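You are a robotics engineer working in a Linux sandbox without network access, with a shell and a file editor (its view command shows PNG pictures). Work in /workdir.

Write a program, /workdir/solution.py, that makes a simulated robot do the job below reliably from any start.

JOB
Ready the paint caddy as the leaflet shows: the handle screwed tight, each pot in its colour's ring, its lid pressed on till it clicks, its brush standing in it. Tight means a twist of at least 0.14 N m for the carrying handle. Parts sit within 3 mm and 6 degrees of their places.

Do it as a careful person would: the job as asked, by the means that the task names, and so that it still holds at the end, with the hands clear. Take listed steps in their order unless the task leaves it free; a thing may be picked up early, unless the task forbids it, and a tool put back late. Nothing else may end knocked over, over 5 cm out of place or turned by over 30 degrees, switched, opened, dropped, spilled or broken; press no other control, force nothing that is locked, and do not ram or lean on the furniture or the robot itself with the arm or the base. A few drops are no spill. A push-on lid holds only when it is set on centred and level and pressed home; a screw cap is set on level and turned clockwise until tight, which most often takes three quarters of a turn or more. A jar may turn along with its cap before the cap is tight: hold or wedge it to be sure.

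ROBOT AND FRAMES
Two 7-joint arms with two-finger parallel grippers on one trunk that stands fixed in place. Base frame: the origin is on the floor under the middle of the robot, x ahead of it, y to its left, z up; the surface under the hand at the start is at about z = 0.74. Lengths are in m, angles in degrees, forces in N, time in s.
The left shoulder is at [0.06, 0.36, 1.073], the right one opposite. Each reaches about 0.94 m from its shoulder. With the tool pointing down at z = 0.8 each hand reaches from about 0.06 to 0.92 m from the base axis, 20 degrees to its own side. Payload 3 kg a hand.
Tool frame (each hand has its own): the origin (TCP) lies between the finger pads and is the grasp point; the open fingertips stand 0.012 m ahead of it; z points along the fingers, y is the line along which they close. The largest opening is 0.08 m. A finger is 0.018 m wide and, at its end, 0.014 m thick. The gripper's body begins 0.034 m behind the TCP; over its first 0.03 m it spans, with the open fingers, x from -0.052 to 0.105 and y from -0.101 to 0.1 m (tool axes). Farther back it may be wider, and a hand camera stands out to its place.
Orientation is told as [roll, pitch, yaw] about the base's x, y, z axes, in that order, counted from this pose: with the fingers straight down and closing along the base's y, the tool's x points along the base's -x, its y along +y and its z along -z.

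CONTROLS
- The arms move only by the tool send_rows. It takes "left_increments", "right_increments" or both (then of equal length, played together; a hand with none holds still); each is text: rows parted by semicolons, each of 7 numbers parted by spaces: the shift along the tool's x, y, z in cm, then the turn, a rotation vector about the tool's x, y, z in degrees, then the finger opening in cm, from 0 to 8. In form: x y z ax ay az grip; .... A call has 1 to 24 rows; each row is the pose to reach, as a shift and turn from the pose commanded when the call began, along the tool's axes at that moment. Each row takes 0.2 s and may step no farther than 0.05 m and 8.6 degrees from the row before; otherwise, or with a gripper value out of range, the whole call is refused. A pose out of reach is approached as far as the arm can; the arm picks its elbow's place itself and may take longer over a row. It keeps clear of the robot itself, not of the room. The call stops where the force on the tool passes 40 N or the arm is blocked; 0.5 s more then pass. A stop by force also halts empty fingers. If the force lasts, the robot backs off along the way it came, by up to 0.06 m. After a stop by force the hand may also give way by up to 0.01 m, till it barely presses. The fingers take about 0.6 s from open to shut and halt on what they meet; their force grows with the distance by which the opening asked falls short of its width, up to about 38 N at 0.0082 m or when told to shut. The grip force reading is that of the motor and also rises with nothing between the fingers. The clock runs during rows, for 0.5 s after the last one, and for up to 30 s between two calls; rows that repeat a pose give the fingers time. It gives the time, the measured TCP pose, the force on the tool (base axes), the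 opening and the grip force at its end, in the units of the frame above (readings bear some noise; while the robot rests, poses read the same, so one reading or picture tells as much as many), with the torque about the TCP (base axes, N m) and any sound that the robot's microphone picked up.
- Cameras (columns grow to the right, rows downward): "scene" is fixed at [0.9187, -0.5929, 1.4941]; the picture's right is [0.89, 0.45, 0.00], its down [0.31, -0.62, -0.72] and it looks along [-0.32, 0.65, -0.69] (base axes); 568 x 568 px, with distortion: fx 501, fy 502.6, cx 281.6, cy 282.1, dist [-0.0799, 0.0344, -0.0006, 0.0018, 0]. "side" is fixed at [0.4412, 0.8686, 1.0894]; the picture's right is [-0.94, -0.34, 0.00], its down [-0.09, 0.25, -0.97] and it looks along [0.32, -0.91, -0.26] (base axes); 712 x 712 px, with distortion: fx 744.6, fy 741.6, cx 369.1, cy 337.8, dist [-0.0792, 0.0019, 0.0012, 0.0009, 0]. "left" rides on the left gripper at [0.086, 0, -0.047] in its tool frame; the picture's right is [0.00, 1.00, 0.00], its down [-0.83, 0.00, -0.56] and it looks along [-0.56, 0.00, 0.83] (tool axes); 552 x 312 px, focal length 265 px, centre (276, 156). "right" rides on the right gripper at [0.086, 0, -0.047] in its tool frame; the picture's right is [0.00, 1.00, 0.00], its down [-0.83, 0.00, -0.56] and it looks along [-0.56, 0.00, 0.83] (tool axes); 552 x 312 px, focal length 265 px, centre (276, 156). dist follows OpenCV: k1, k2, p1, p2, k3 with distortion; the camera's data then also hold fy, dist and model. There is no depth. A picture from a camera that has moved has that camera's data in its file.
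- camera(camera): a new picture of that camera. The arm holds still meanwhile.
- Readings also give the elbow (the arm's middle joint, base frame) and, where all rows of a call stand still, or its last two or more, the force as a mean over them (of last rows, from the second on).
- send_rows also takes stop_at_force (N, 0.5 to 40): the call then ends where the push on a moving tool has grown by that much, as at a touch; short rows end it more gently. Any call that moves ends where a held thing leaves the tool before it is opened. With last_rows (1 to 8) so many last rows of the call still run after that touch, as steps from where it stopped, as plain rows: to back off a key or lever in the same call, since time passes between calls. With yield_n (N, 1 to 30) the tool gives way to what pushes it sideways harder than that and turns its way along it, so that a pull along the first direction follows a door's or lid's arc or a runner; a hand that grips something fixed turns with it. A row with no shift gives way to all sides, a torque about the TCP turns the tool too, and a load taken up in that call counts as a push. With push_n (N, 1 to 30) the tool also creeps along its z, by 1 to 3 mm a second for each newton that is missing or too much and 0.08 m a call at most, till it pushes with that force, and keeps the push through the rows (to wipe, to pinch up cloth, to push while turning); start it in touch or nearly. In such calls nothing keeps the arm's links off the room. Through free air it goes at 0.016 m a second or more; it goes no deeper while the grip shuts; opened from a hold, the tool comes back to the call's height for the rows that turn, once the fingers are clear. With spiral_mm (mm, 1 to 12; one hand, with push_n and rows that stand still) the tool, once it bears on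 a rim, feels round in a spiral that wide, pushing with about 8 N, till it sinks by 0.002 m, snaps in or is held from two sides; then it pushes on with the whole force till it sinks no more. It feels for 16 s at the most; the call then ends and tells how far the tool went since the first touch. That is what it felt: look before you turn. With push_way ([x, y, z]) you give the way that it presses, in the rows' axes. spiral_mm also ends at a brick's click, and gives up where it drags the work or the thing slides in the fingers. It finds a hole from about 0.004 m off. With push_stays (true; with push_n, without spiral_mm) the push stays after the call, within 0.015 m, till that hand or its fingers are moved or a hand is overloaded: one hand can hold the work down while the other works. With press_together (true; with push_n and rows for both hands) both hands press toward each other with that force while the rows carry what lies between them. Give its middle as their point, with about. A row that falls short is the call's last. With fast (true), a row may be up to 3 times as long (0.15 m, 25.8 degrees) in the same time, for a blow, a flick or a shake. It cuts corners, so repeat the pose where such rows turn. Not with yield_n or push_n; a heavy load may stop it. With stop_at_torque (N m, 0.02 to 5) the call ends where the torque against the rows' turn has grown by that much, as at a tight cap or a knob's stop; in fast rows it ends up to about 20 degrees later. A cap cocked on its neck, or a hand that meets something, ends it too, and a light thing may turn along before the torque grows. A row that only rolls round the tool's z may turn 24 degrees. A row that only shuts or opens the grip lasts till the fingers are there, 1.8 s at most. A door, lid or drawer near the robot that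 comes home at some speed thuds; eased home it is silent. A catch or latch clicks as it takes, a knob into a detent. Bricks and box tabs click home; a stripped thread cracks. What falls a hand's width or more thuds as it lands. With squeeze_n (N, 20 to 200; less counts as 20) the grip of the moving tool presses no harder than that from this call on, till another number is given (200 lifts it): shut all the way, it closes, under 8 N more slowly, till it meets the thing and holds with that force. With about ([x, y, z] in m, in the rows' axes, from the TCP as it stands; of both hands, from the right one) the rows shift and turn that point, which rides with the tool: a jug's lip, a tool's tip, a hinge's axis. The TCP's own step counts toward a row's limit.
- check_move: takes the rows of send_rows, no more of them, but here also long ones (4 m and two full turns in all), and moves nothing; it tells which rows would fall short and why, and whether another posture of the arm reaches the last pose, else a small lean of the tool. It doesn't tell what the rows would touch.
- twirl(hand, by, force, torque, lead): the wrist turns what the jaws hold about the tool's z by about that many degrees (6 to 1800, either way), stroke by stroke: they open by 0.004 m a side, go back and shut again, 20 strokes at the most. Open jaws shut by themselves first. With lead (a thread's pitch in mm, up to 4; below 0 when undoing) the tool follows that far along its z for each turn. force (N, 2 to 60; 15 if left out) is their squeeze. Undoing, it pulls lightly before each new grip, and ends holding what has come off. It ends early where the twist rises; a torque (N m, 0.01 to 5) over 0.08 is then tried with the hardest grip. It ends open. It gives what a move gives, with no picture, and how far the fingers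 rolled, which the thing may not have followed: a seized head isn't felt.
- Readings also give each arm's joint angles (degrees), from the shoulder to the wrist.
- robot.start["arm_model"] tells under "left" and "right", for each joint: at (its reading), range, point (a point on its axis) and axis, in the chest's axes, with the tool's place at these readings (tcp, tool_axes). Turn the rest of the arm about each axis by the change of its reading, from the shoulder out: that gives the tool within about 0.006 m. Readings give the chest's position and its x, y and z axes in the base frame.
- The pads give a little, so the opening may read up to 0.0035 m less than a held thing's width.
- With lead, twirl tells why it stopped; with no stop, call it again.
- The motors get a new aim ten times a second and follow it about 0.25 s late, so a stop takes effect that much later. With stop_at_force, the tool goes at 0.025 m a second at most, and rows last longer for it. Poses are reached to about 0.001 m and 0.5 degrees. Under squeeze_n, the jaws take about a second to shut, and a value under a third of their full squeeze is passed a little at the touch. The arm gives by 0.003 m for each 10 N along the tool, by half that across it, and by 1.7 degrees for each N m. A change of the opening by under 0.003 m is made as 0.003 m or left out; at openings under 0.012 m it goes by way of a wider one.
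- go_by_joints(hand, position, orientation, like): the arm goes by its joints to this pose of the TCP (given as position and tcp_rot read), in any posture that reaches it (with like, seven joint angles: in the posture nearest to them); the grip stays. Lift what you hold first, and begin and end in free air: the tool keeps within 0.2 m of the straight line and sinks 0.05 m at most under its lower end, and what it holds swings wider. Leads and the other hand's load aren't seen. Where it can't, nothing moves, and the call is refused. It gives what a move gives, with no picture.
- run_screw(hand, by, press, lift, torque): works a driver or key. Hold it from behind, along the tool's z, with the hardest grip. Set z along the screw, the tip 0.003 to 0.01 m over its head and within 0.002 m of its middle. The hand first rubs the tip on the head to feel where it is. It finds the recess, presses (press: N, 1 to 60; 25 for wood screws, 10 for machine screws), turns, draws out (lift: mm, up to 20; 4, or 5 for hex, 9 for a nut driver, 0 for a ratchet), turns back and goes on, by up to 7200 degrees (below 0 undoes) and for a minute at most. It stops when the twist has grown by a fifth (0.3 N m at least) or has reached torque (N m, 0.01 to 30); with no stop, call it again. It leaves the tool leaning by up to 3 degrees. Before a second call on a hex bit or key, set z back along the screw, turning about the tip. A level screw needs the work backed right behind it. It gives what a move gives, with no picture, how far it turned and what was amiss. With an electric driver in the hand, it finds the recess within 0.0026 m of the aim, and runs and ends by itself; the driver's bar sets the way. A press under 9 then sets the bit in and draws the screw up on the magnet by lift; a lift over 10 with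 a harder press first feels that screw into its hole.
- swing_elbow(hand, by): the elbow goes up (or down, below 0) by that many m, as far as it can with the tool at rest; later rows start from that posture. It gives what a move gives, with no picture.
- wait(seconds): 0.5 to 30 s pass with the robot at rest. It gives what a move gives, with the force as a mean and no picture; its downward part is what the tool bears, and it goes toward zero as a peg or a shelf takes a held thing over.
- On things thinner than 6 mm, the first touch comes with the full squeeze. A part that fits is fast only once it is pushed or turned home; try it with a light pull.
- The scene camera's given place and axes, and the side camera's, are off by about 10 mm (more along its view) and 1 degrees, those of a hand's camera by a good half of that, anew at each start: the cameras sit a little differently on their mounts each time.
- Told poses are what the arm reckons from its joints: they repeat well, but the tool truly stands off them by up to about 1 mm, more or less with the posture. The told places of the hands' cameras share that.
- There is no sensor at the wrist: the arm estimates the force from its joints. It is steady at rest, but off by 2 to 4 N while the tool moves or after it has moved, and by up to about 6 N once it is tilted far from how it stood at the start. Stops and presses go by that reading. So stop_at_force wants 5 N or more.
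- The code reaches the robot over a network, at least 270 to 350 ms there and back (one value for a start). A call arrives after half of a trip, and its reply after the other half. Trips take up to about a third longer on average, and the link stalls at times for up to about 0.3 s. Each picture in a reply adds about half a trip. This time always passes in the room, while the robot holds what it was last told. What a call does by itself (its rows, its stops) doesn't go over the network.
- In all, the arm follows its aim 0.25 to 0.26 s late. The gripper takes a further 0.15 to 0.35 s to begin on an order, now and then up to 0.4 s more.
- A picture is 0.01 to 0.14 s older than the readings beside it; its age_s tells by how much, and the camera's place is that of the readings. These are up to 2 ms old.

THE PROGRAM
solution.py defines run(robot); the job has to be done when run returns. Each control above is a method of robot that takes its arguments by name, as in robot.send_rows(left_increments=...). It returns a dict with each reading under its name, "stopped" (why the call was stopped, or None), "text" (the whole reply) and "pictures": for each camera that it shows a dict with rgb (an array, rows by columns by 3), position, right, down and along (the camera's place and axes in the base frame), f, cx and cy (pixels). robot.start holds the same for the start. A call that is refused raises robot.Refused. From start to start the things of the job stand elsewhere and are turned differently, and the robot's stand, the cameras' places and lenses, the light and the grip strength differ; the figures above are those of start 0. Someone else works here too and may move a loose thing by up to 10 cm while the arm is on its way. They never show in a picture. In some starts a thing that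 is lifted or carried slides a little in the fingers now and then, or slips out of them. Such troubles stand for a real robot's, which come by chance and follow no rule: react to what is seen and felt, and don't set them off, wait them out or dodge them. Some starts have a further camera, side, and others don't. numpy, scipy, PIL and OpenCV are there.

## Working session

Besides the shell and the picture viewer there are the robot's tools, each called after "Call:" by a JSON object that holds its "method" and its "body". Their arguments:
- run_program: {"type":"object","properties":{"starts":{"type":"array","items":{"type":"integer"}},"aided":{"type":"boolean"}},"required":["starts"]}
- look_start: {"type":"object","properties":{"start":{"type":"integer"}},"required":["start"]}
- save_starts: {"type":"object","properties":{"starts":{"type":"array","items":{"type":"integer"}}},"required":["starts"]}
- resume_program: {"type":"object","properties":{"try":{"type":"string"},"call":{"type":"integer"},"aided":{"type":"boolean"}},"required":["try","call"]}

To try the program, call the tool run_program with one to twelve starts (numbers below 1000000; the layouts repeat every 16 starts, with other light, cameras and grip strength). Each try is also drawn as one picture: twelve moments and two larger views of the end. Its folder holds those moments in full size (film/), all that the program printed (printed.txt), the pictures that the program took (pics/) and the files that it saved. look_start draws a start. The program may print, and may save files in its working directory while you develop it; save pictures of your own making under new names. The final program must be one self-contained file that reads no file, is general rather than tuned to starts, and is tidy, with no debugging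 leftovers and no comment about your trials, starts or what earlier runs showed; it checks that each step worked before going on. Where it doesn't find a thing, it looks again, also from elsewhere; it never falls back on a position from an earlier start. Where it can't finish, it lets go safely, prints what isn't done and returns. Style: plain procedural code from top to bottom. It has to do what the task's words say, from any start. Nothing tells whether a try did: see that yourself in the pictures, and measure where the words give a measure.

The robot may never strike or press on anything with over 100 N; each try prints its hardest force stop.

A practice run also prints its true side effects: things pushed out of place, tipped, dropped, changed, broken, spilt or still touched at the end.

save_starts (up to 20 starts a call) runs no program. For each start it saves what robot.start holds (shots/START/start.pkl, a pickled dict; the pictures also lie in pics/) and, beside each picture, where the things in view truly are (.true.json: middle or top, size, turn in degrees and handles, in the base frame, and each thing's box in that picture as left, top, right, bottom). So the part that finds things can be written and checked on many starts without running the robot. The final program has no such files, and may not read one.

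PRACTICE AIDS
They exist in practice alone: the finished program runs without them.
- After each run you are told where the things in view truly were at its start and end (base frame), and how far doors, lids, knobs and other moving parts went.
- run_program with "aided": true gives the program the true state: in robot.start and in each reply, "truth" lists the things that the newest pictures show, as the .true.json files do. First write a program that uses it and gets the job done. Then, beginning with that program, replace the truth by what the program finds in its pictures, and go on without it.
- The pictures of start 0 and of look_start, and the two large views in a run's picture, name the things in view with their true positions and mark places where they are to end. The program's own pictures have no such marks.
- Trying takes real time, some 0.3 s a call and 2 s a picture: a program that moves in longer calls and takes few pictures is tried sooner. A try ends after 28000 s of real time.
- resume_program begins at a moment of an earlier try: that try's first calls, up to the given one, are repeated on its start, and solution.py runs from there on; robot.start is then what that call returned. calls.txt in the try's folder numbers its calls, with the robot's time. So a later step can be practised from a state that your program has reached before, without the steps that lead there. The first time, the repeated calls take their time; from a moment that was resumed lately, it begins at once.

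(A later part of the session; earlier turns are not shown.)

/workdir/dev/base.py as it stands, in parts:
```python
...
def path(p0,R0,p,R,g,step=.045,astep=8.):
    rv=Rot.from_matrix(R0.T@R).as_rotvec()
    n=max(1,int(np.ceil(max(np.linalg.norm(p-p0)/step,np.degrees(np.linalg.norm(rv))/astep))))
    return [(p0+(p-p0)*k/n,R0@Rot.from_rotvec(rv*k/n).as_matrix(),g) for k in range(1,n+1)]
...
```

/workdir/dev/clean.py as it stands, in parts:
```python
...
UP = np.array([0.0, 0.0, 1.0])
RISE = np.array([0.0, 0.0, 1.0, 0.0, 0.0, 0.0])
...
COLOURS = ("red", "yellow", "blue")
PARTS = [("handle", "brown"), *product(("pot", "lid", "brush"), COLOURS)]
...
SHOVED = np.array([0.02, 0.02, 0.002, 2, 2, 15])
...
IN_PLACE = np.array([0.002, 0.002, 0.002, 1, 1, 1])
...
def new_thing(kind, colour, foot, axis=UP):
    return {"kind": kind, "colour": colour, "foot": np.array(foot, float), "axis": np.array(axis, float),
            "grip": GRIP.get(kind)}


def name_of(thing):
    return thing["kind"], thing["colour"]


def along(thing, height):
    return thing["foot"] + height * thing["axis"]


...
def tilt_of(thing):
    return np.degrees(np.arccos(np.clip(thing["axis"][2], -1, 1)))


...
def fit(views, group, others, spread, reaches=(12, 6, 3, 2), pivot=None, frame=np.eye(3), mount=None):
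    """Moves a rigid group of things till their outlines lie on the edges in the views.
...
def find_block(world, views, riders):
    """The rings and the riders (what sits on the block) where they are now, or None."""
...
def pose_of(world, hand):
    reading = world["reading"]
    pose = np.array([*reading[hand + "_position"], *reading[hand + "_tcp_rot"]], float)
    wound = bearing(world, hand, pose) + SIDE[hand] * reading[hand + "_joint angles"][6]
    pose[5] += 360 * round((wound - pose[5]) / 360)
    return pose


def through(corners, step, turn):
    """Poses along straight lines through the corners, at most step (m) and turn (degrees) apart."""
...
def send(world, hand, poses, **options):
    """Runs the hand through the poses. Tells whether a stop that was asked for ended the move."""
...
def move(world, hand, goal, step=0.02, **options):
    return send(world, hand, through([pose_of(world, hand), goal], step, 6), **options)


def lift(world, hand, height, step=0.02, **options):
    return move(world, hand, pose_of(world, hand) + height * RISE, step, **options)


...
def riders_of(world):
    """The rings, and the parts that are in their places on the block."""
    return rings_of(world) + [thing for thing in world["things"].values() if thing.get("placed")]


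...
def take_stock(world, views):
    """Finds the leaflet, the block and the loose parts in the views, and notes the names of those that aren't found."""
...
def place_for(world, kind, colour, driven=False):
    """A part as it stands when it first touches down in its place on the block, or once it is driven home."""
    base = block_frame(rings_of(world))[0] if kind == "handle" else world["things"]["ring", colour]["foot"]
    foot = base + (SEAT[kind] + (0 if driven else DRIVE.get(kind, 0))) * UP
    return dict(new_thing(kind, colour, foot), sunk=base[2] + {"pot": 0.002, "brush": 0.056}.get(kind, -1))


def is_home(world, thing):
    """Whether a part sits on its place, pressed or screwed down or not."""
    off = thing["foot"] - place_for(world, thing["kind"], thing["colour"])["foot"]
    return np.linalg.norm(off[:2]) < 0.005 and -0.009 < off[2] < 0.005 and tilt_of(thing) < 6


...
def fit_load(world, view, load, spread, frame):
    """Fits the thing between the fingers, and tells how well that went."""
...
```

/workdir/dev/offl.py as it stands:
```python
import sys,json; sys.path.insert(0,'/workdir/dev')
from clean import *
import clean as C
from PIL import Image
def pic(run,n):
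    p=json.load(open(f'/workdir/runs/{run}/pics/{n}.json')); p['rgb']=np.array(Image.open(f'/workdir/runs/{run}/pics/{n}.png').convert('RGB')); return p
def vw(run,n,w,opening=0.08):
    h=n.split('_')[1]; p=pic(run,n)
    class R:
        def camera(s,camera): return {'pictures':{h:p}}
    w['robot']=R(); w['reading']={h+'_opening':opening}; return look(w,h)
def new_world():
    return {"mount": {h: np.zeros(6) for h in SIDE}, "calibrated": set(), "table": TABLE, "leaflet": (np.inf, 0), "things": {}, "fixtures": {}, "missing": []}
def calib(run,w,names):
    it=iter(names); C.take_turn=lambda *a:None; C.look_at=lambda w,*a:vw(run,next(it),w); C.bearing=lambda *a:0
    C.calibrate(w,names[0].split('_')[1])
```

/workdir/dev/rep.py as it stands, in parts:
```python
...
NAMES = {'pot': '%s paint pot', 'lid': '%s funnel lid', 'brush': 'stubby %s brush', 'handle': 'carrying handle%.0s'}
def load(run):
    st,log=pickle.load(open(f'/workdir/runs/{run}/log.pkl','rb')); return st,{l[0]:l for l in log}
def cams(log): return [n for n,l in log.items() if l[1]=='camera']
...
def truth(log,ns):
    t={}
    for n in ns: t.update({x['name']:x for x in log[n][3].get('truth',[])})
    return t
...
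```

Call:
{"method": "run_program", "body": {"starts": [3000,3001,3002,3003,3004,3005,3006,3007], "aided": false}}

```text
start 3000: the program ran to its end; ended at 595 s after 317 calls; force stops 0; side effects: none; picture: runs/031_start3000/film.png
truly, at the start (base frame, m): paint caddy block middle [0.745, 0.144, 0.762], turned -17.0 degrees; red paint pot middle [0.709, 0.435, 0.771], turned -179.0 degrees; stubby red brush middle [0.84, -0.238, 0.811], turned -90.0 degrees; yellow paint pot middle [0.685, 0.356, 0.771], turned -86.0 degrees; stubby yellow brush middle [0.69, -0.238, 0.811], turned -90.0 degrees; blue paint pot middle [0.834, 0.461, 0.771], turned -86.0 degrees; stubby blue brush middle [0.765, -0.238, 0.811], turned -90.0 degrees; carrying handle middle [0.835, 0.361, 0.819], turned 94.0 degrees; red funnel lid middle [0.765, -0.135, 0.755], turned 90.0 degrees; yellow funnel lid middle [0.679, -0.14, 0.755], turned 90.0 degrees; blue funnel lid middle [0.851, -0.138, 0.755], turned 90.0 degrees; paint pot tray middle [0.752, 0.405, 0.749], turned -86.0 degrees; lid and brush tray middle [0.765, -0.18, 0.764], turned -90.0 degrees; paint caddy leaflet middle [1.018, 0.128, 0.873], turned -91.0 degrees
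truly, at the end (base frame, m): paint caddy block middle [0.747, 0.143, 0.762], turned -18.0 degrees; red paint pot middle [0.682, 0.116, 0.779], turned 178.0 degrees; stubby red brush middle [0.682, 0.116, 0.823], turned -90.0 degrees; yellow paint pot middle [0.762, 0.187, 0.779], turned -75.0 degrees; stubby yellow brush middle [0.762, 0.186, 0.824], turned -91.0 degrees; blue paint pot middle [0.785, 0.082, 0.779], turned -75.0 degrees; stubby blue brush middle [0.785, 0.082, 0.823], turned -110.0 degrees; carrying handle middle [0.743, 0.128, 0.846], turned 153.0 degrees; red funnel lid middle [0.682, 0.116, 0.81], turned 118.0 degrees; yellow funnel lid middle [0.762, 0.187, 0.81], turned 51.0 degrees; blue funnel lid middle [0.785, 0.082, 0.81], turned -160.0 degrees; purple dabber middle [0.42, 0.83, 0.765], turned -90.0 degrees; orange dabber middle [0.471, 0.919, 0.769], turned -90.0 degrees; yellow painting shirt middle [0.647, 0.858, 0.772], its own corners (two of the hem, then the upper outer ends) [[0.63, 0.812, 0.741], [0.635, 0.877, 0.741], [0.63, 0.944, 0.741], [0.688, 0.798, 0.741]], the middle of its top edge [0.64, 0.899, 0.774], 19% lying open; white tub middle [0.44, 0.95, 0.76], turned -90.0 degrees
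The paint caddy is ready.

start 3001: the program ran to its end; ended at 545 s after 296 calls; force stops 0; side effects: none; picture: runs/031_start3001/film.png
truly, at the start (base frame, m): paint caddy block middle [0.667, 0.116, 0.762], turned 15.0 degrees; red paint pot middle [0.712, 0.43, 0.771], turned -74.0 degrees; stubby red brush middle [0.777, -0.229, 0.811], turned -85.0 degrees; yellow paint pot middle [0.635, 0.343, 0.771], turned -79.0 degrees; stubby yellow brush middle [0.628, -0.241, 0.811], turned -85.0 degrees; blue paint pot middle [0.768, 0.467, 0.771], turned -79.0 degrees; stubby blue brush middle [0.702, -0.235, 0.811], turned -85.0 degrees; carrying handle middle [0.783, 0.368, 0.819], turned 101.0 degrees; red funnel lid middle [0.682, -0.14, 0.755], turned 0.0 degrees; yellow funnel lid middle [0.609, -0.145, 0.755], turned 95.0 degrees; blue funnel lid middle [0.78, -0.128, 0.755], turned 95.0 degrees; lid and brush tray middle [0.698, -0.177, 0.764], turned -85.0 degrees; paint pot tray middle [0.694, 0.401, 0.749], turned -79.0 degrees
truly, at the end (base frame, m): paint caddy block middle [0.673, 0.116, 0.762], turned 13.0 degrees; red paint pot middle [0.632, 0.058, 0.779], turned -75.0 degrees; stubby red brush middle [0.632, 0.057, 0.823], turned -85.0 degrees; yellow paint pot middle [0.662, 0.161, 0.779], turned -78.0 degrees; stubby yellow brush middle [0.663, 0.161, 0.823], turned -86.0 degrees; blue paint pot middle [0.737, 0.084, 0.779], turned -98.0 degrees; stubby blue brush middle [0.737, 0.084, 0.824], turned -86.0 degrees; carrying handle middle [0.677, 0.101, 0.846], turned 161.0 degrees; red funnel lid middle [0.632, 0.058, 0.81], turned 30.0 degrees; yellow funnel lid middle [0.662, 0.161, 0.81], turned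 105.0 degrees; blue funnel lid middle [0.737, 0.084, 0.81], turned -126.0 degrees; purple dabber middle [0.37, 0.83, 0.765], turned -90.0 degrees; orange dabber middle [0.421, 0.919, 0.769], turned -90.0 degrees; yellow painting shirt middle [0.597, 0.858, 0.772], its own corners (two of the hem, then the upper outer ends) [[0.58, 0.812, 0.741], [0.585, 0.877, 0.741], [0.58, 0.944, 0.741], [0.638, 0.797, 0.741]], the middle of its top edge [0.59, 0.899, 0.774], 19% lying open; white tub middle [0.39, 0.95, 0.76], turned -90.0 degrees
The paint caddy is ready.

start 3002: the program ran to its end; ended at 1304 s after 755 calls; force stops 0; side effects: none; picture: runs/031_start3002/film.png
truly, at the start (base frame, m): paint caddy block middle [0.644, 0.154, 0.762], turned 98.0 degrees; red paint pot middle [0.697, 0.521, 0.771], turned -95.0 degrees; stubby red brush middle [0.79, -0.138, 0.811], turned -90.0 degrees; yellow paint pot middle [0.622, 0.434, 0.771], turned -95.0 degrees; stubby yellow brush middle [0.64, -0.138, 0.811], turned -90.0 degrees; blue paint pot middle [0.784, 0.516, 0.771], turned -95.0 degrees; stubby blue brush middle [0.715, -0.138, 0.811], turned -90.0 degrees; carrying handle middle [0.771, 0.417, 0.819], turned 85.0 degrees; red funnel lid middle [0.724, -0.058, 0.755], turned -15.0 degrees; yellow funnel lid middle [0.629, -0.04, 0.755], turned 90.0 degrees; blue funnel lid middle [0.801, -0.038, 0.755], turned 90.0 degrees; paint pot tray middle [0.695, 0.473, 0.749], turned -95.0 degrees; lid and brush tray middle [0.715, -0.08, 0.764], turned -90.0 degrees; paint caddy leaflet middle [0.966, 0.221, 0.873], turned -90.0 degrees
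truly, at the end (base frame, m): paint caddy block middle [0.645, 0.154, 0.762], turned 99.0 degrees; red paint pot middle [0.774, 0.208, 0.766], turned 59.0 degrees; stubby red brush middle [0.815, 0.19, 0.766], turned 66.0 degrees; yellow paint pot middle [0.6, 0.147, 0.779], turned -94.0 degrees; stubby yellow brush middle [0.6, 0.147, 0.823], turned -90.0 degrees; blue paint pot middle [0.682, 0.214, 0.779], turned -92.0 degrees; stubby blue brush middle [0.682, 0.214, 0.823], turned -120.0 degrees; carrying handle middle [0.66, 0.156, 0.846], turned 156.0 degrees; red funnel lid middle [0.802, 0.196, 0.768], turned 66.0 degrees; yellow funnel lid middle [0.6, 0.147, 0.81], turned 90.0 degrees; blue funnel lid middle [0.682, 0.214, 0.81], turned 53.0 degrees
red brush: it doesn't go in
red brush: it can't be found
red brush: it can't be found
red brush: it can't be found
red brush: it can't be found
red brush: it can't be found
red brush: it can't be found
red brush: it can't be found
red brush: it can't be found
red brush: it can't be found
Not done: the red brush

start 3003: the program ran to its end; ended at 578 s after 327 calls; force stops 0; side effects: none; picture: runs/031_start3003/film.png
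truly, at the start (base frame, m): paint caddy block middle [0.708, 0.184, 0.762], turned 30.0 degrees; red paint pot middle [0.761, 0.49, 0.771], turned -92.0 degrees; stubby red brush middle [0.84, -0.188, 0.811], turned -90.0 degrees; yellow paint pot middle [0.69, 0.399, 0.771], turned -92.0 degrees; stubby yellow brush middle [0.69, -0.188, 0.811], turned -90.0 degrees; blue paint pot middle [0.848, 0.489, 0.771], turned -92.0 degrees; stubby blue brush middle [0.765, -0.188, 0.811], turned -90.0 degrees; carrying handle middle [0.84, 0.389, 0.819], turned 88.0 degrees; red funnel lid middle [0.765, -0.085, 0.755], turned 90.0 degrees; yellow funnel lid middle [0.679, -0.09, 0.755], turned 90.0 degrees; blue funnel lid middle [0.851, -0.088, 0.755], turned 90.0 degrees; lid and brush tray middle [0.765, -0.13, 0.764], turned -90.0 degrees; paint pot tray middle [0.761, 0.442, 0.749], turned -92.0 degrees
truly, at the end (base frame, m): paint caddy block middle [0.708, 0.184, 0.762], turned 30.0 degrees; red paint pot middle [0.685, 0.116, 0.779], turned -91.0 degrees; stubby red brush middle [0.685, 0.116, 0.823], turned -90.0 degrees; yellow paint pot middle [0.685, 0.224, 0.779], turned -92.0 degrees; stubby yellow brush middle [0.685, 0.223, 0.823], turned -91.0 degrees; blue paint pot middle [0.778, 0.17, 0.779], turned 178.0 degrees; stubby blue brush middle [0.778, 0.169, 0.823], turned 180.0 degrees; carrying handle middle [0.716, 0.17, 0.846], turned 98.0 degrees; red funnel lid middle [0.685, 0.116, 0.81], turned 141.0 degrees; yellow funnel lid middle [0.685, 0.224, 0.81], turned 89.0 degrees; blue funnel lid middle [0.778, 0.17, 0.81], turned 100.0 degrees
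yellow brush: it slipped out of the fingers
The paint caddy is ready.

start 3004: the program ran to its end; ended at 527 s after 288 calls; force stops 0; side effects: none; picture: runs/031_start3004/film.png
truly, at the start (base frame, m): paint caddy block middle [0.673, 0.233, 0.762], turned -8.0 degrees; red paint pot middle [0.675, 0.511, 0.771], turned 116.0 degrees; stubby red brush middle [0.726, -0.136, 0.811], turned -92.0 degrees; yellow paint pot middle [0.589, 0.435, 0.771], turned -91.0 degrees; stubby yellow brush middle [0.576, -0.13, 0.811], turned -92.0 degrees; blue paint pot middle [0.745, 0.529, 0.771], turned -91.0 degrees; stubby blue brush middle [0.651, -0.133, 0.811], turned -92.0 degrees; carrying handle middle [0.739, 0.429, 0.819], turned 89.0 degrees; red funnel lid middle [0.655, -0.03, 0.755], turned 88.0 degrees; yellow funnel lid middle [0.569, -0.032, 0.755], turned 88.0 degrees; blue funnel lid middle [0.741, -0.036, 0.755], turned 88.0 degrees; paint pot tray middle [0.66, 0.48, 0.749], turned -91.0 degrees; paint caddy leaflet middle [0.917, 0.186, 0.873], turned -89.0 degrees; lid and brush tray middle [0.653, -0.075, 0.764], turned -92.0 degrees
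truly, at the end (base frame, m): paint caddy block middle [0.672, 0.232, 0.762], turned -8.0 degrees; red paint pot middle [0.612, 0.194, 0.779], turned 117.0 degrees; stubby red brush middle [0.611, 0.194, 0.823], turned -92.0 degrees; yellow paint pot middle [0.679, 0.277, 0.779], turned -100.0 degrees; stubby yellow brush middle [0.679, 0.278, 0.823], turned -93.0 degrees; blue paint pot middle [0.719, 0.178, 0.779], turned -120.0 degrees; stubby blue brush middle [0.719, 0.178, 0.823], turned 148.0 degrees; carrying handle middle [0.67, 0.216, 0.846], turned -171.0 degrees; red funnel lid middle [0.612, 0.194, 0.81], turned 97.0 degrees; yellow funnel lid middle [0.679, 0.277, 0.81], turned 78.0 degrees; blue funnel lid middle [0.719, 0.178, 0.81], turned -42.0 degrees; paint pot tray middle [0.66, 0.48, 0.749], turned -91.0 degrees
The paint caddy is ready.

start 3005: the program ran to its end; ended at 538 s after 299 calls; force stops 0; side effects: none; picture: runs/031_start3005/film.png
truly, at the start (base frame, m): paint caddy block middle [0.616, 0.186, 0.762], turned 14.0 degrees; red paint pot middle [0.628, 0.513, 0.771], turned -13.0 degrees; stubby red brush middle [0.722, -0.142, 0.811], turned -91.0 degrees; yellow paint pot middle [0.583, 0.433, 0.771], turned -96.0 degrees; stubby yellow brush middle [0.572, -0.138, 0.811], turned -91.0 degrees; blue paint pot middle [0.747, 0.51, 0.771], turned -96.0 degrees; stubby blue brush middle [0.647, -0.14, 0.811], turned -91.0 degrees; carrying handle middle [0.732, 0.411, 0.819], turned 84.0 degrees; red funnel lid middle [0.659, -0.048, 0.755], turned -23.0 degrees; yellow funnel lid middle [0.564, -0.039, 0.755], turned 89.0 degrees; blue funnel lid middle [0.736, -0.042, 0.755], turned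 89.0 degrees; lid and brush tray middle [0.648, -0.082, 0.764], turned -91.0 degrees; paint pot tray middle [0.658, 0.47, 0.749], turned -96.0 degrees; paint caddy leaflet middle [0.915, 0.2, 0.873], turned -90.0 degrees
truly, at the end (base frame, m): paint caddy block middle [0.613, 0.183, 0.762], turned 12.0 degrees; red paint pot middle [0.57, 0.126, 0.779], turned -12.0 degrees; stubby red brush middle [0.57, 0.125, 0.823], turned -81.0 degrees; yellow paint pot middle [0.603, 0.228, 0.779], turned -96.0 degrees; stubby yellow brush middle [0.603, 0.228, 0.823], turned -90.0 degrees; blue paint pot middle [0.676, 0.149, 0.779], turned -109.0 degrees; stubby blue brush middle [0.676, 0.148, 0.823], turned -151.0 degrees; carrying handle middle [0.617, 0.168, 0.846], turned -106.0 degrees; red funnel lid middle [0.57, 0.126, 0.81], turned 19.0 degrees; yellow funnel lid middle [0.603, 0.228, 0.81], turned 88.0 degrees; blue funnel lid middle [0.676, 0.149, 0.81], turned -34.0 degrees; yellow painting shirt middle [0.547, 0.958, 0.772], its own corners (two of the hem, then the upper outer ends) [[0.53, 0.912, 0.741], [0.535, 0.977, 0.741], [0.53, 1.044, 0.741], [0.588, 0.897, 0.741]], the middle of its top edge [0.54, 0.999, 0.774], 19% lying open; paint pot tray middle [0.658, 0.47, 0.749], turned -96.0 degrees
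The paint caddy is ready.

start 3006: the program ran to its end; ended at 548 s after 303 calls; force stops 0; side effects: none; picture: runs/031_start3006/film.png
truly, at the start (base frame, m): paint caddy block middle [0.663, 0.127, 0.762], turned -180.0 degrees; red paint pot middle [0.721, 0.418, 0.771], turned -140.0 degrees; stubby red brush middle [0.765, -0.242, 0.811], turned -92.0 degrees; yellow paint pot middle [0.641, 0.347, 0.771], turned -91.0 degrees; stubby yellow brush middle [0.615, -0.238, 0.811], turned -92.0 degrees; blue paint pot middle [0.797, 0.44, 0.771], turned -91.0 degrees; stubby blue brush middle [0.69, -0.24, 0.811], turned -92.0 degrees; carrying handle middle [0.791, 0.34, 0.819], turned 89.0 degrees; red funnel lid middle [0.693, -0.137, 0.755], turned 88.0 degrees; yellow funnel lid middle [0.607, -0.139, 0.755], turned 88.0 degrees; blue funnel lid middle [0.779, -0.142, 0.755], turned 88.0 degrees; lid and brush tray middle [0.692, -0.182, 0.764], turned -92.0 degrees; paint pot tray middle [0.712, 0.391, 0.749], turned -91.0 degrees; paint caddy leaflet middle [0.965, 0.1, 0.873], turned -90.0 degrees
truly, at the end (base frame, m): paint caddy block middle [0.663, 0.128, 0.762], turned 179.0 degrees; red paint pot middle [0.717, 0.173, 0.779], turned -160.0 degrees; stubby red brush middle [0.717, 0.173, 0.823], turned -102.0 degrees; yellow paint pot middle [0.661, 0.081, 0.779], turned -91.0 degrees; stubby yellow brush middle [0.661, 0.081, 0.823], turned -52.0 degrees; blue paint pot middle [0.611, 0.176, 0.779], turned -92.0 degrees; stubby blue brush middle [0.611, 0.176, 0.823], turned -91.0 degrees; carrying handle middle [0.663, 0.144, 0.846], turned -100.0 degrees; red funnel lid middle [0.717, 0.173, 0.81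], turned 29.0 degrees; yellow funnel lid middle [0.661, 0.081, 0.81], turned 147.0 degrees; blue funnel lid middle [0.611, 0.176, 0.81], turned 108.0 degrees; yellow painting shirt middle [0.597, 0.858, 0.772], its own corners (two of the hem, then the upper outer ends) [[0.58, 0.812, 0.741], [0.585, 0.877, 0.741], [0.58, 0.944, 0.741], [0.638, 0.797, 0.741]], the middle of its top edge [0.59, 0.899, 0.774], 19% lying open
The paint caddy is ready.

start 3007: the program ran to its end; ended at 548 s after 306 calls; force stops 0; side effects: none; picture: runs/031_start3007/film.png
truly, at the start (base frame, m): paint caddy block middle [0.65, 0.088, 0.762], turned 98.0 degrees; red paint pot middle [0.654, 0.437, 0.771], turned -89.0 degrees; stubby red brush middle [0.74, -0.238, 0.811], turned -90.0 degrees; yellow paint pot middle [0.588, 0.342, 0.771], turned -89.0 degrees; stubby yellow brush middle [0.59, -0.238, 0.811], turned -90.0 degrees; blue paint pot middle [0.741, 0.441, 0.771], turned -89.0 degrees; stubby blue brush middle [0.665, -0.238, 0.811], turned -90.0 degrees; carrying handle middle [0.738, 0.34, 0.819], turned 91.0 degrees; red funnel lid middle [0.665, -0.135, 0.755], turned 90.0 degrees; yellow funnel lid middle [0.579, -0.14, 0.755], turned 90.0 degrees; blue funnel lid middle [0.751, -0.138, 0.755], turned 90.0 degrees; lid and brush tray middle [0.665, -0.18, 0.764], turned -90.0 degrees
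truly, at the end (base frame, m): paint caddy block middle [0.647, 0.085, 0.762], turned 90.0 degrees; red paint pot middle [0.694, 0.032, 0.779], turned -138.0 degrees; stubby red brush middle [0.694, 0.031, 0.823], turned -90.0 degrees; yellow paint pot middle [0.601, 0.084, 0.779], turned -90.0 degrees; stubby yellow brush middle [0.602, 0.084, 0.823], turned -89.0 degrees; blue paint pot middle [0.694, 0.139, 0.779], turned -99.0 degrees; stubby blue brush middle [0.693, 0.139, 0.823], turned -119.0 degrees; carrying handle middle [0.663, 0.085, 0.846], turned -137.0 degrees; red funnel lid middle [0.694, 0.032, 0.81], turned -50.0 degrees; yellow funnel lid middle [0.601, 0.084, 0.81], turned 90.0 degrees; blue funnel lid middle [0.694, 0.139, 0.81], turned 70.0 degrees; purple dabber middle [0.32, 0.83, 0.765], turned -90.0 degrees; yellow painting shirt middle [0.547, 0.858, 0.772], its own corners (two of the hem, then the upper outer ends) [[0.53, 0.812, 0.741], [0.535, 0.877, 0.741], [0.53, 0.944, 0.741], [0.588, 0.797, 0.741]], the middle of its top edge [0.54, 0.899, 0.774], 19% lying open
The paint caddy is ready.
```

```bash
cd /workdir && R=runs/031_start3002; ls $R/pics | grep png | sed -n 50,80p | tr '\n' ' '; echo; grep camera $R/calls.txt | sed -n 46,76p | awk '{printf "%s:%s ",$1,$2}'; echo; ls $R/film
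```

```text
262_left.png 265_left.png 269_left.png 274_left.png 283_left.png 289_right.png 293_right.png 297_right.png 328_right.png 334_left.png 339_left.png 343_left.png 349_left.png 352_left.png 357_left.png 361_left.png 367_left.png 370_left.png 374_left.png 380_left.png 383_left.png 386_left.png 389_left.png 392_left.png 396_left.png 400_left.png 404_left.png 406_left.png 435_left.png 474_left.png 477_left.png 
222:410.3 225:416.0 229:421.9 233:427.6 242:442.1 247:454.1 251:459.5 255:465.5 284:505.7 290:520.5 294:525.9 298:534.0 304:545.5 307:550.8 311:556.2 315:562.5 321:574.1 324:578.7 327:584.2 333:593.2 336:597.0 339:600.8 342:605.2 345:610.6 348:617.8 352:623.3 356:627.9 358:629.6 386:667.7 423:724.6 426:728.4 
00_0s.png
01_50s.png
02_83s.png
03_138s.png
04_199s.png
05_320s.png
06_448s.png
07_651s.png
08_760s.png
09_936s.png
10_1096s.png
11_1304s.png
```

```bash
cd /workdir && python3 - <<'E'
import cv2,numpy as np
d='runs/031_start3002/pics/'
ims=[]
for n in ('289_right','293_right','297_right','328_right','334_left','339_left','404_left','406_left','435_left'):
    im=cv2.imread(d+n+'.png'); cv2.putText(im,n,(5,20),0,0.6,(0,0,0),2); ims.append(cv2.resize(im,None,fx=0.85,fy=0.85,interpolation=cv2.INTER_AREA))
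cv2.imwrite('dev/b.png',np.vstack([np.hstack(ims[k:k+3]) for k in (0,3,6)]))
E
for n in 404_left 406_left 435_left; do cat runs/031_start3002/pics/$n.json; echo; done
```

```text
{"position": [0.7942, 0.098, 0.9682], "right": [-0.1373, -0.9866, 0.088], "down": [-0.5724, 0.1515, 0.8059], "along": [-0.8085, 0.0603, -0.5855], "f": 264.9, "cx": 276.0, "cy": 156.0, "age_s": 0.103}
{"position": [0.795, 0.0927, 0.9617], "right": [-0.16, -0.9864, 0.0382], "down": [-0.5656, 0.1233, 0.8155], "along": [-0.809, 0.1089, -0.5776], "f": 264.9, "cx": 276.0, "cy": 156.0, "age_s": 0.105}
{"position": [0.7947, 0.0936, 0.9597], "right": [-0.1653, -0.986, 0.0236], "down": [-0.5629, 0.1139, 0.8186], "along": [-0.8098, 0.1221, -0.5739], "f": 264.9, "cx": 276.0, "cy": 156.0, "age_s": 0.103}
```

View /workdir/dev/b.png

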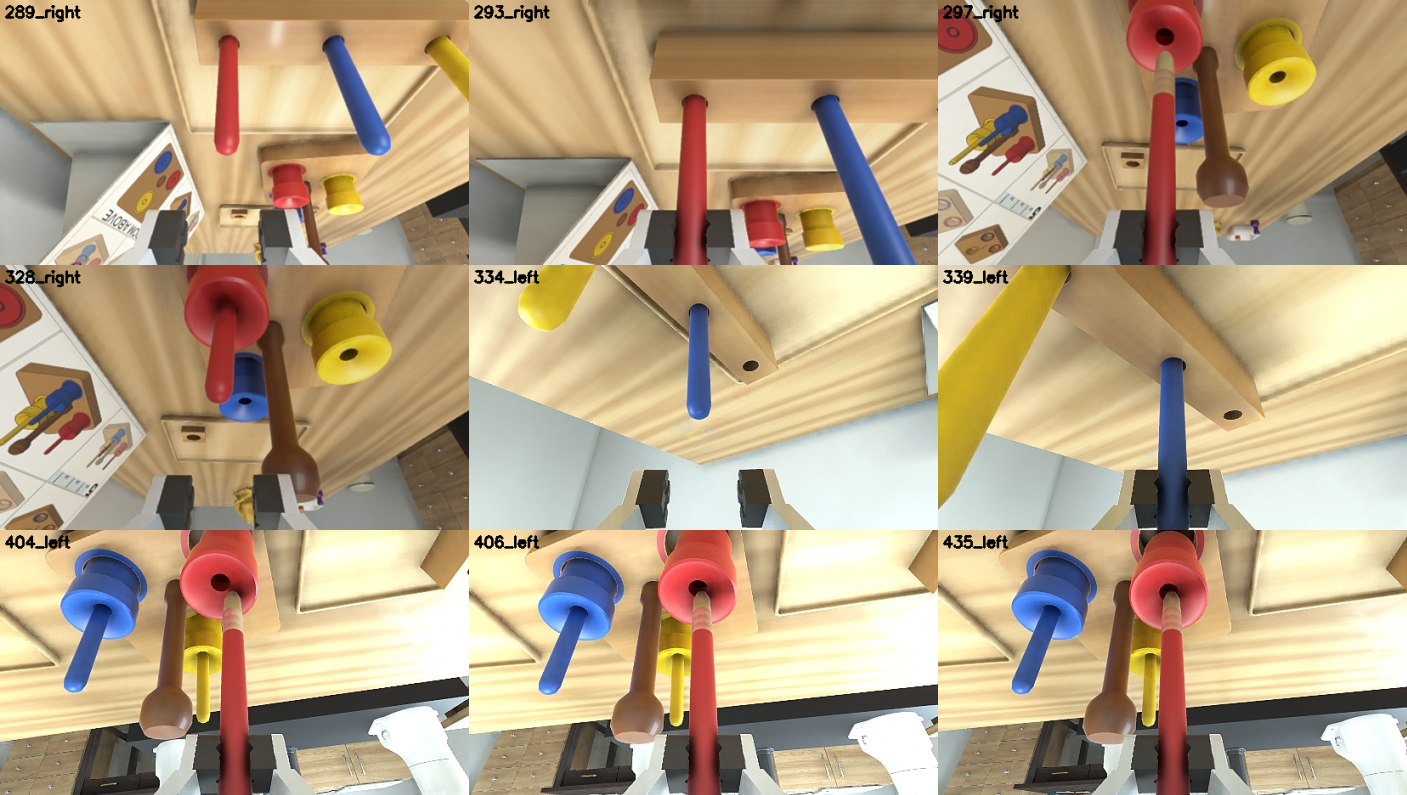

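```bash
cd /workdir && python3 - <<'E'
import cv2,numpy as np
d='runs/031_start3002/pics/'
ims=[]
for n in ('374_left','380_left','383_left','389_left','396_left','400_left'):
    im=cv2.imread(d+n+'.png'); cv2.putText(im,n,(5,20),0,0.6,(0,0,0),2); ims.append(im)
cv2.imwrite('dev/b.png',np.vstack([np.hstack(ims[k:k+3]) for k in (0,3)]))
E
for n in 297_right 328_right 396_left 400_left; do cat runs/031_start3002/pics/$n.json; echo; done
```

```text
{"position": [0.698, 0.0123, 0.9672], "right": [-1.0, 0.0014, -0.0025], "down": [-0.0013, 0.5833, 0.8122], "along": [0.0026, 0.8122, -0.5833], "f": 264.9, "cx": 276.0, "cy": 156.0, "age_s": 0.113}
{"position": [0.6984, 0.0168, 0.9469], "right": [-1.0, 0.0016, -0.0024], "down": [-0.001, 0.5841, 0.8117], "along": [0.0027, 0.8117, -0.584], "f": 264.9, "cx": 276.0, "cy": 156.0, "age_s": 0.116}
{"position": [0.7949, 0.084, 0.9474], "right": [-0.1695, -0.9856, 0.0047], "down": [-0.5761, 0.103, 0.8109], "along": [-0.7996, 0.1348, -0.5852], "f": 264.9, "cx": 276.0, "cy": 156.0, "age_s": 0.106}
{"position": [0.7958, 0.0842, 0.8899], "right": [-0.1771, -0.9841, -0.0108], "down": [-0.5731, 0.0942, 0.8141], "along": [-0.8001, 0.1503, -0.5807], "f": 264.9, "cx": 276.0, "cy": 156.0, "age_s": 0.094}
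```

View /workdir/dev/b.png

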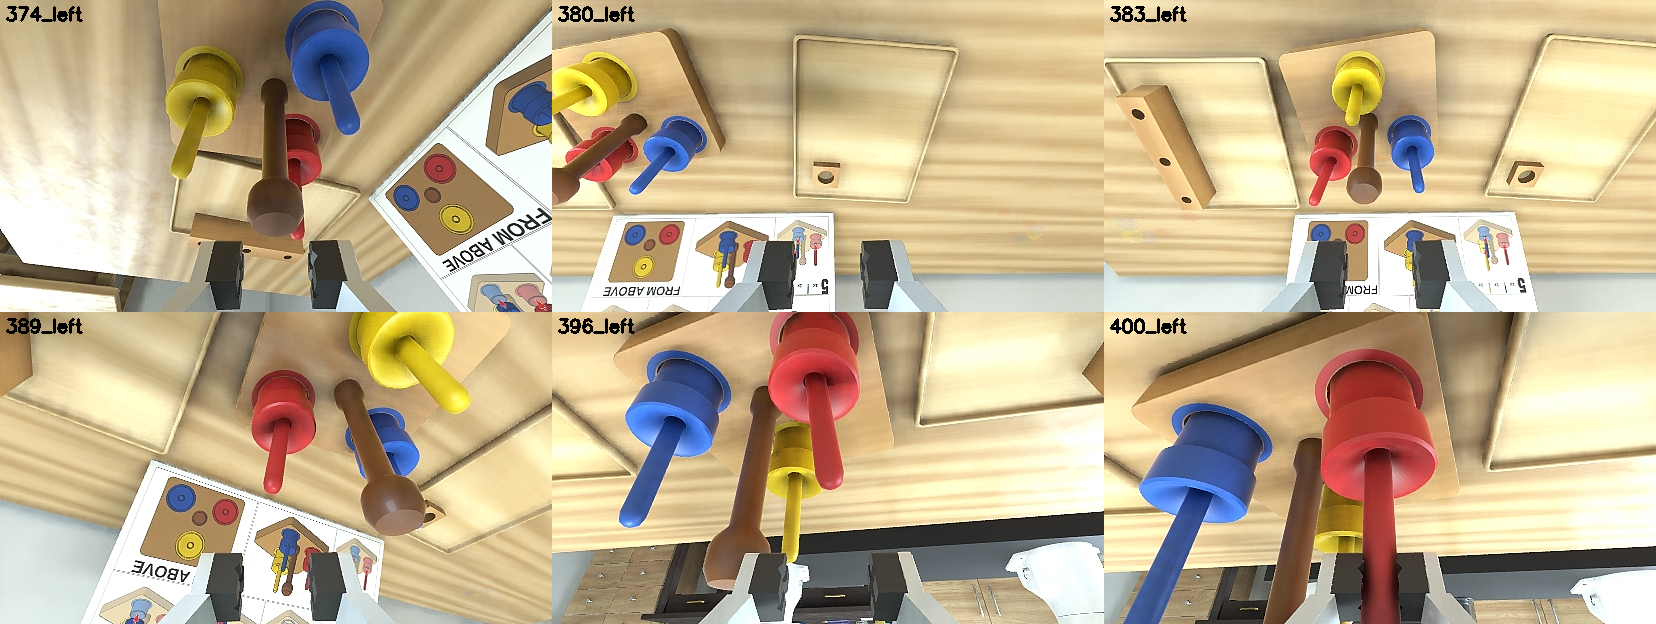

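```bash
cd /workdir && cat > dev/chk.py <<'E'
import sys,glob,os; sys.path.insert(0,'/workdir/dev')
from offl import *
def finished(run):
    names=sorted(os.path.basename(p)[:-4] for p in glob.glob(f'/workdir/runs/{run}/pics/*.png'))[4:]
    i=next(k for k,n in enumerate(names) if 'right' in n)
    w=new_world(); take_stock(w,[vw(run,n,w) for n in names[:i]])
    calib(run,w,names[i:i+4]); calib(run,w,names[i+4:i+8]); w['fast']=set(PARTS)
    for n in PARTS: w['things'][n]=dict(place_for(w,*n,driven=True),placed=True,score=0.9)
    return w,names
def tell(w,t): return 'off %s tilt %.1f mid %s home %s'%(((t['foot']-place_for(w,*name_of(t),driven=True)['foot'])*1e3).round(1),tilt_of(t),((along(t,.07)-along(place_for(w,*name_of(t),driven=True),.07))*1e3).round(1),is_home(w,t))
def check(w,views,say=print):
    riders=find_block(w,views,riders_of(w))
    for r in riders: w['things'][name_of(r)].update(r)
    for r in map(dict,riders[3:]):
        s,c=fit(views,[r],riders,IN_PLACE,(6,3,2)); say(name_of(r),'%.2f'%s,c,tell(w,r))
if __name__=='__main__':
    run='031_start3002'; w,_=finished(run)
    check(w,[vw(run,n+'_left',w,0.025) for n in('370','374')])
    w['things']['brush','red']['placed']=False
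    V=[vw(run,n+'_left',w,0.025) for n in('380','383','386','389','392')]
    for k in (3,5):
        take_stock(w,V[:k]); t=w['things']['brush','red']; print(k,'%.2f'%t['score'],tell(w,t),t.get('sunk'))
    g=dict(t); print(fit([vw(run,'396_left',w,0.031)],[g],list(w['things'].values()),SHOVED,(20,10,5,3,2)),tell(w,g))
E
python3 dev/chk.py
```

```text
('handle', 'brown') 1.08 250 off [-0.6  0.1  0. ] tilt 0.1 mid [-0.6  0.2  0. ] home True
('pot', 'red') 0.00 0 off [-0.  0. -0.] tilt 0.0 mid [ 0. -0. -0.] home True
('pot', 'yellow') 0.00 0 off [-0.  0.  0.] tilt 0.0 mid [ 0. -0.  0.] home True
('pot', 'blue') 0.00 0 off [-0.  0. -0.] tilt 0.0 mid [ 0. -0. -0.] home True
('lid', 'red') 0.97 39 off [-1.1 -0.8  0.5] tilt 0.0 mid [-1.1 -0.8  0.5] home True
('lid', 'yellow') 0.92 65 off [ 0.3 -0.2  0.8] tilt 0.2 mid [ 0.1 -0.1  0.8] home True
('lid', 'blue') 1.00 50 off [-0.9 -0.4  0.5] tilt 0.1 mid [-1.  -0.3  0.5] home True
('brush', 'red') 0.06 35 off [-1.  -0.4 -0.1] tilt 0.4 mid [-1.4 -0.6 -0.1] home True
('brush', 'yellow') 1.00 52 off [1.  0.  0.7] tilt 0.1 mid [ 0.9 -0.1  0.7] home True
('brush', 'blue') 1.00 44 off [-0.6 -0.5  0.6] tilt 0.1 mid [-0.7 -0.6  0.6] home True
3 0.57 off [ 0.4 -8.5 -0.4] tilt 0.0 mid [ 0.4 -8.5 -0.4] home False 0.8259959874418833
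5 0.63 off [ 1.5 -9.   0.6] tilt 0.1 mid [ 1.6 -9.   0.6] home False 0.8259959874418833
(np.float64(1.0), 42) off [ 1.4  3.  -0.2] tilt 5.6 mid [ 1.2 -3.9 -0.5] home True
```

```bash
cd /workdir && sed -n 253,286p runs/031_start3002/calls.txt | awk '{printf "%s:%s ",$1,$2}'; echo; python3 - <<'E'
import sys,glob,os; sys.path.insert(0,'/workdir/dev')
from rep import *
for run in sorted(glob.glob('runs/027*')):
    run=os.path.basename(run); st,log=load(run); tr=truth(log,cams(log))
    print(run,[(c[0],tr[NAMES['brush']%c]['tilt'],(1e3*(np.array(tr[NAMES['brush']%c]['centre'])-tr[NAMES['lid']%c]['centre'])[:2]).round().tolist()) for c in COLOURS])
print(tr['stubby red brush']); print(tr['red funnel lid'])
a=cv2.imread('runs/031_start3002/pics/297_right.png')[0:150,200:340]; b=cv2.imread('runs/031_start3002/pics/404_left.png')[0:150,200:340]
cv2.imwrite('dev/b.png',cv2.resize(np.hstack([a,b]),None,fx=4,fy=4,interpolation=cv2.INTER_CUBIC))
E
```

```text
253:461.8 254:465.2 255:465.5 256:466.8 257:470.9 258:471.9 259:473.0 260:474.6 261:475.7 262:476.7 263:478.4 264:479.4 265:480.5 266:482.2 267:483.2 268:484.3 269:485.8 270:486.8 271:487.8 272:489.5 273:490.5 274:491.6 275:493.0 276:494.0 277:495.1 278:496.8 279:497.8 280:498.8 281:502.6 282:503.9 283:505.3 284:505.7 285:507.0 286:512.6 
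027_start1015 [('r', 1, [0.0, 0.0]), ('y', 0, [1.0, 0.0]), ('b', 0, [0.0, -1.0])]
027_start1016 [('r', 0, [0.0, 0.0]), ('y', 0, [0.0, 0.0]), ('b', 0, [-1.0, 0.0])]
027_start1017 [('r', 0, [0.0, 0.0]), ('y', 0, [0.0, -1.0]), ('b', 0, [-1.0, 0.0])]
027_start1018 [('r', 0, [-1.0, -1.0]), ('y', 0, [0.0, 0.0]), ('b', 0, [0.0, 1.0])]
027_start1019 [('r', 0, [0.0, 1.0]), ('y', 0, [-1.0, 0.0]), ('b', 0, [-1.0, 0.0])]
027_start1020 [('r', 0, [0.0, 0.0]), ('y', 0, [0.0, 0.0]), ('b', 0, [0.0, 0.0])]
027_start1021 [('r', 0, [0.0, 0.0]), ('y', 0, [0.0, -1.0]), ('b', 0, [0.0, -1.0])]
027_start1022 [('r', 0, [0.0, -1.0]), ('y', 0, [0.0, 0.0]), ('b', 0, [0.0, -1.0])]
027_start1023 [('r', 0, [-1.0, -1.0]), ('y', 0, [-1.0, -1.0]), ('b', 0, [1.0, 0.0])]
027_start1024 [('r', 0, [0.0, 0.0]), ('y', 0, [1.0, 0.0]), ('b', 0, [0.0, 0.0])]
{'name': 'stubby red brush', 'centre': [0.76, 0.094, 0.823], 'size': [0.013, 0.013, 0.135], 'yaw': -77.0, 'tilt': 0, 'foot_top_z': [0.756, 0.891]}
{'name': 'red funnel lid', 'centre': [0.76, 0.094, 0.81], 'size': [0.056, 0.056, 0.022], 'yaw': 2.0, 'tilt': 0, 'foot_top_z': [0.799, 0.822]}
```

View /workdir/dev/b.png

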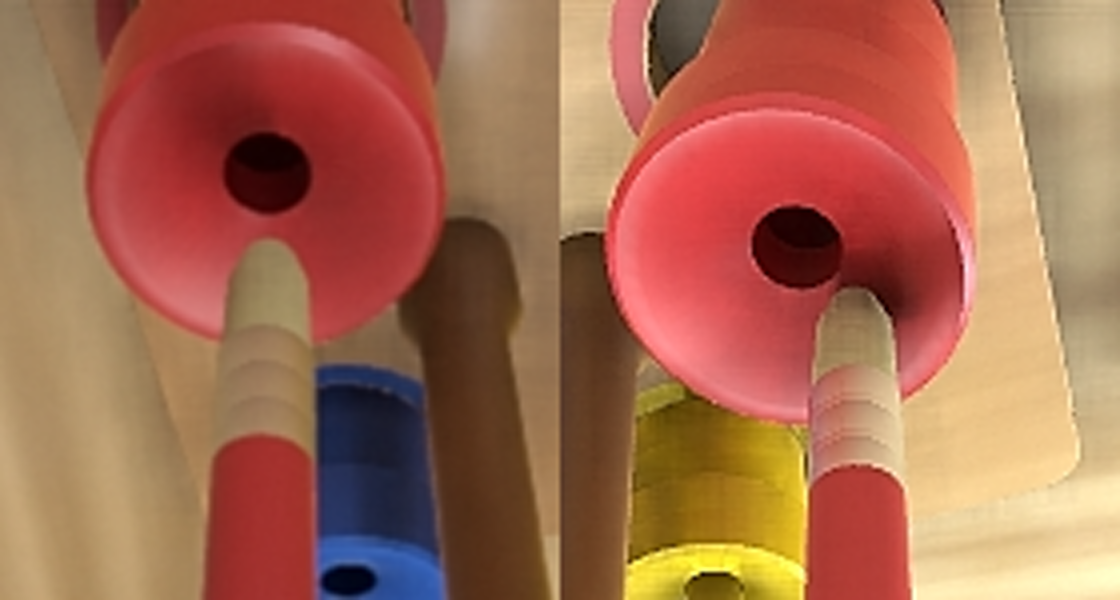

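```bash
cd /workdir && cat > dev/mkexp.py <<'E'
"""usage: mkexp.py body.py  -> solution.py = clean + world of 031_start3002 (lids on) + body"""
import sys,pickle,base64; sys.path.insert(0,'/workdir/dev')
from chk import *
if not os.path.exists('dev/w3002.pkl'):
    run='031_start3002'; w,names=finished(run)
    for c in COLOURS: del w['things']['brush',c]
    take_stock(w,[vw(run,n,w) for n in names[11:14]][:0] or [vw(run,n+'_left',w,0.025) for n in('370','374')]) if 0 else None
    r=find_block(w,[vw(run,'297_right',w,0.012)],riders_of(w))
    for x in r: w['things'][name_of(x)].update(x)
    st=pickle.load(open('shots/10/start.pkl','rb'))
    w.update(arms=st['arm_model'],chest=np.array(st['chest position']),holder='right',clicks=0,bumps=[],misses=[],stale=False,opening={'left':.067,'right':0})
    v=vw(run,'297_right',w,0.012); ax=UP
    load=new_thing('brush','red',v['tool']-0.119*UP); load['sunk']=0; load['score']=.9
    print(fit_load(w,v,load,np.array([.002,.002,.002,1,1,1]),np.eye(3)),load)
    w['things']['brush','red']=w['load']=load
    for c,x in (('blue',.715),('yellow',.64)): w['things']['brush',c]=dict(new_thing('brush',c,[x,-.138,.744]),score=.9)
    w['fast']={n for n in PARTS if n[0]!='brush'}; w.pop('robot'); pickle.dump(w,open('dev/w3002.pkl','wb'))
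blob=base64.b64encode(open('dev/w3002.pkl','rb').read()).decode()
open('solution.py','w').write(open('dev/clean.py').read()+f'''
import pickle,base64
def start_world(robot):
    w=pickle.loads(base64.b64decode({blob!r})); w['robot']=robot; w['reading']=robot.start; return w
def tru(w,h='right'):
    t={{x['name']:x for x in w['robot'].camera(camera=h)['truth']}}
    return ' | '.join('%s %s t%s'%(k[-5:],np.int32(np.round(np.array(t[k]['centre'])*1e3)),t[k]['tilt']) for k in ('stubby red brush','red funnel lid') if k in t)
'''+open(sys.argv[1]).read())
E
cat > dev/e1.py <<'E'
def run(robot):
    w=start_world(robot); h='right'; p0=pose_of(w,h); print(p0.round(4),tru(w))
    p0[2]-=0.075; L=w['load']
    for dy in (-3,-2,-1,0,1,2,3):
        out=[]
        for dx in (-2,-1,0,1,2):
            p=p0+[dx/1e3,dy/1e3,0,0,0,0]
            lift(w,h,p0[2]+0.062-pose_of(w,h)[2]); move(w,h,p+0.062*RISE)
            send(w,h,through([p+0.062*RISE,p+0.04*RISE],0.01,6)); 
            send(w,h,through([pose_of(w,h),pose_of(w,h)-0.02*RISE],0.003,6),stop_at_force=6)
            q=along(L,0.025)
            out.append('(%.1f,%.1f):%2.0f'%(q[0]*1e3-697,q[1]*1e3-108,(pose_of(w,h)[2]-p0[2])*1e3))
        print(dy,' '.join(out),tru(w))
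E
python3 dev/mkexp.py dev/e1.py && python3 -m py_compile solution.py
```

```text
0.9180327868852459 {'kind': 'brush', 'colour': 'red', 'foot': array([0.69814106, 0.10947258, 0.83371575]), 'axis': array([1.16563597e-05, 3.60364032e-03, 9.99993507e-01]), 'grip': 0.12, 'sunk': 0, 'score': 0.9, 'in_hand': (array([0.04177034, 0.00033129, 0.11207294]), array([-0.35382791, -0.00254301, -0.93530709]))}
```

Call:
{"method": "resume_program", "body": {"try": "031_start3002", "call": 256, "aided": true}}

```text
start 3002: the program ran to its end; ended at 670 s after 148 calls; force stops 0; side effects: caddy brush red is still touched; picture: runs/032_start3002/film.png
truly, at the start (base frame, m): paint caddy block middle [0.644, 0.154, 0.762], turned 98.0 degrees; red paint pot middle [0.697, 0.521, 0.771], turned -95.0 degrees; stubby red brush middle [0.79, -0.138, 0.811], turned -90.0 degrees; yellow paint pot middle [0.622, 0.434, 0.771], turned -95.0 degrees; stubby yellow brush middle [0.64, -0.138, 0.811], turned -90.0 degrees; blue paint pot middle [0.784, 0.516, 0.771], turned -95.0 degrees; stubby blue brush middle [0.715, -0.138, 0.811], turned -90.0 degrees; carrying handle middle [0.771, 0.417, 0.819], turned 85.0 degrees; red funnel lid middle [0.724, -0.058, 0.755], turned -15.0 degrees; yellow funnel lid middle [0.629, -0.04, 0.755], turned 90.0 degrees; blue funnel lid middle [0.801, -0.038, 0.755], turned 90.0 degrees; paint pot tray middle [0.695, 0.473, 0.749], turned -95.0 degrees; lid and brush tray middle [0.715, -0.08, 0.764], turned -90.0 degrees; paint caddy leaflet middle [0.966, 0.221, 0.873], turned -90.0 degrees
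truly, at the end (base frame, m): paint caddy block middle [0.645, 0.154, 0.762], turned 99.0 degrees; red paint pot middle [0.7, 0.109, 0.781], turned -138.0 degrees; stubby red brush middle [0.702, 0.111, 0.853], turned -90.0 degrees; yellow paint pot middle [0.6, 0.147, 0.779], turned -94.0 degrees; stubby yellow brush middle [0.64, -0.138, 0.811], turned -90.0 degrees; blue paint pot middle [0.682, 0.214, 0.779], turned -92.0 degrees; stubby blue brush middle [0.715, -0.138, 0.811], turned -90.0 degrees; carrying handle middle [0.66, 0.157, 0.846], turned 156.0 degrees; red funnel lid middle [0.702, 0.11, 0.812], turned -88.0 degrees; yellow funnel lid middle [0.6, 0.147, 0.81], turned 90.0 degrees; blue funnel lid middle [0.682, 0.214, 0.81], turned 53.0 degrees; lid and brush tray middle [0.715, -0.08, 0.764], turned -90.0 degrees; paint caddy leaflet middle [0.966, 0.221, 0.873], turned -90.0 degrees; purple dabber middle [0.37, 0.93, 0.765], turned -90.0 degrees; paint pot tray middle [0.695, 0.473, 0.749], turned -95.0 degrees
[  0.6997   0.108    0.948   -0.1    -20.2     90.    ] brush [700 108 897] t0 | l lid [699 109 810] t0
-3 (0.7,-2.8):19 (1.7,-2.8):31 (2.2,-2.6):31 (3.1,-3.6):35 (4.0,-2.7):31 brush [702 106 853] t1 | l lid [701 107 811] t3
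-2 (0.7,-2.5):31 (1.8,-1.6):21 (2.5,-1.7):35 (3.6,-1.9):35 (4.9,-1.6):32 brush [702 107 853] t1 | l lid [701 108 811] t2
-1 (0.1,-2.2):31 (1.8,-1.7):34 (2.7,-1.4):21 (3.6,-1.0):35 (4.4,-1.0):35 brush [702 108 857] t1 | l lid [701 108 811] t1
0 (0.3,0.4):31 (0.8,-1.0):20 (1.7,0.0):20 (3.5,0.1):35 (4.1,0.1):35 brush [701 108 857] t1 | l lid [700 109 811] t0
1 (0.9,0.5):21 (1.1,1.1):20 (3.2,0.5):35 (3.4,0.5):31 (4.1,0.1):35 brush [701 109 857] t0 | l lid [700 109 811] t1
2 (0.3,1.6):35 (2.3,1.4):35 (2.3,1.6):35 (3.6,1.7):35 (4.1,1.4):36 brush [702 110 857] t0 | l lid [701 109 811] t1
3 (1.4,2.2):35 (2.2,1.9):35 (2.4,2.0):35 (4.0,2.0):36 (4.8,2.5):31 brush [702 111 853] t0 | l lid [702 110 812] t4
```

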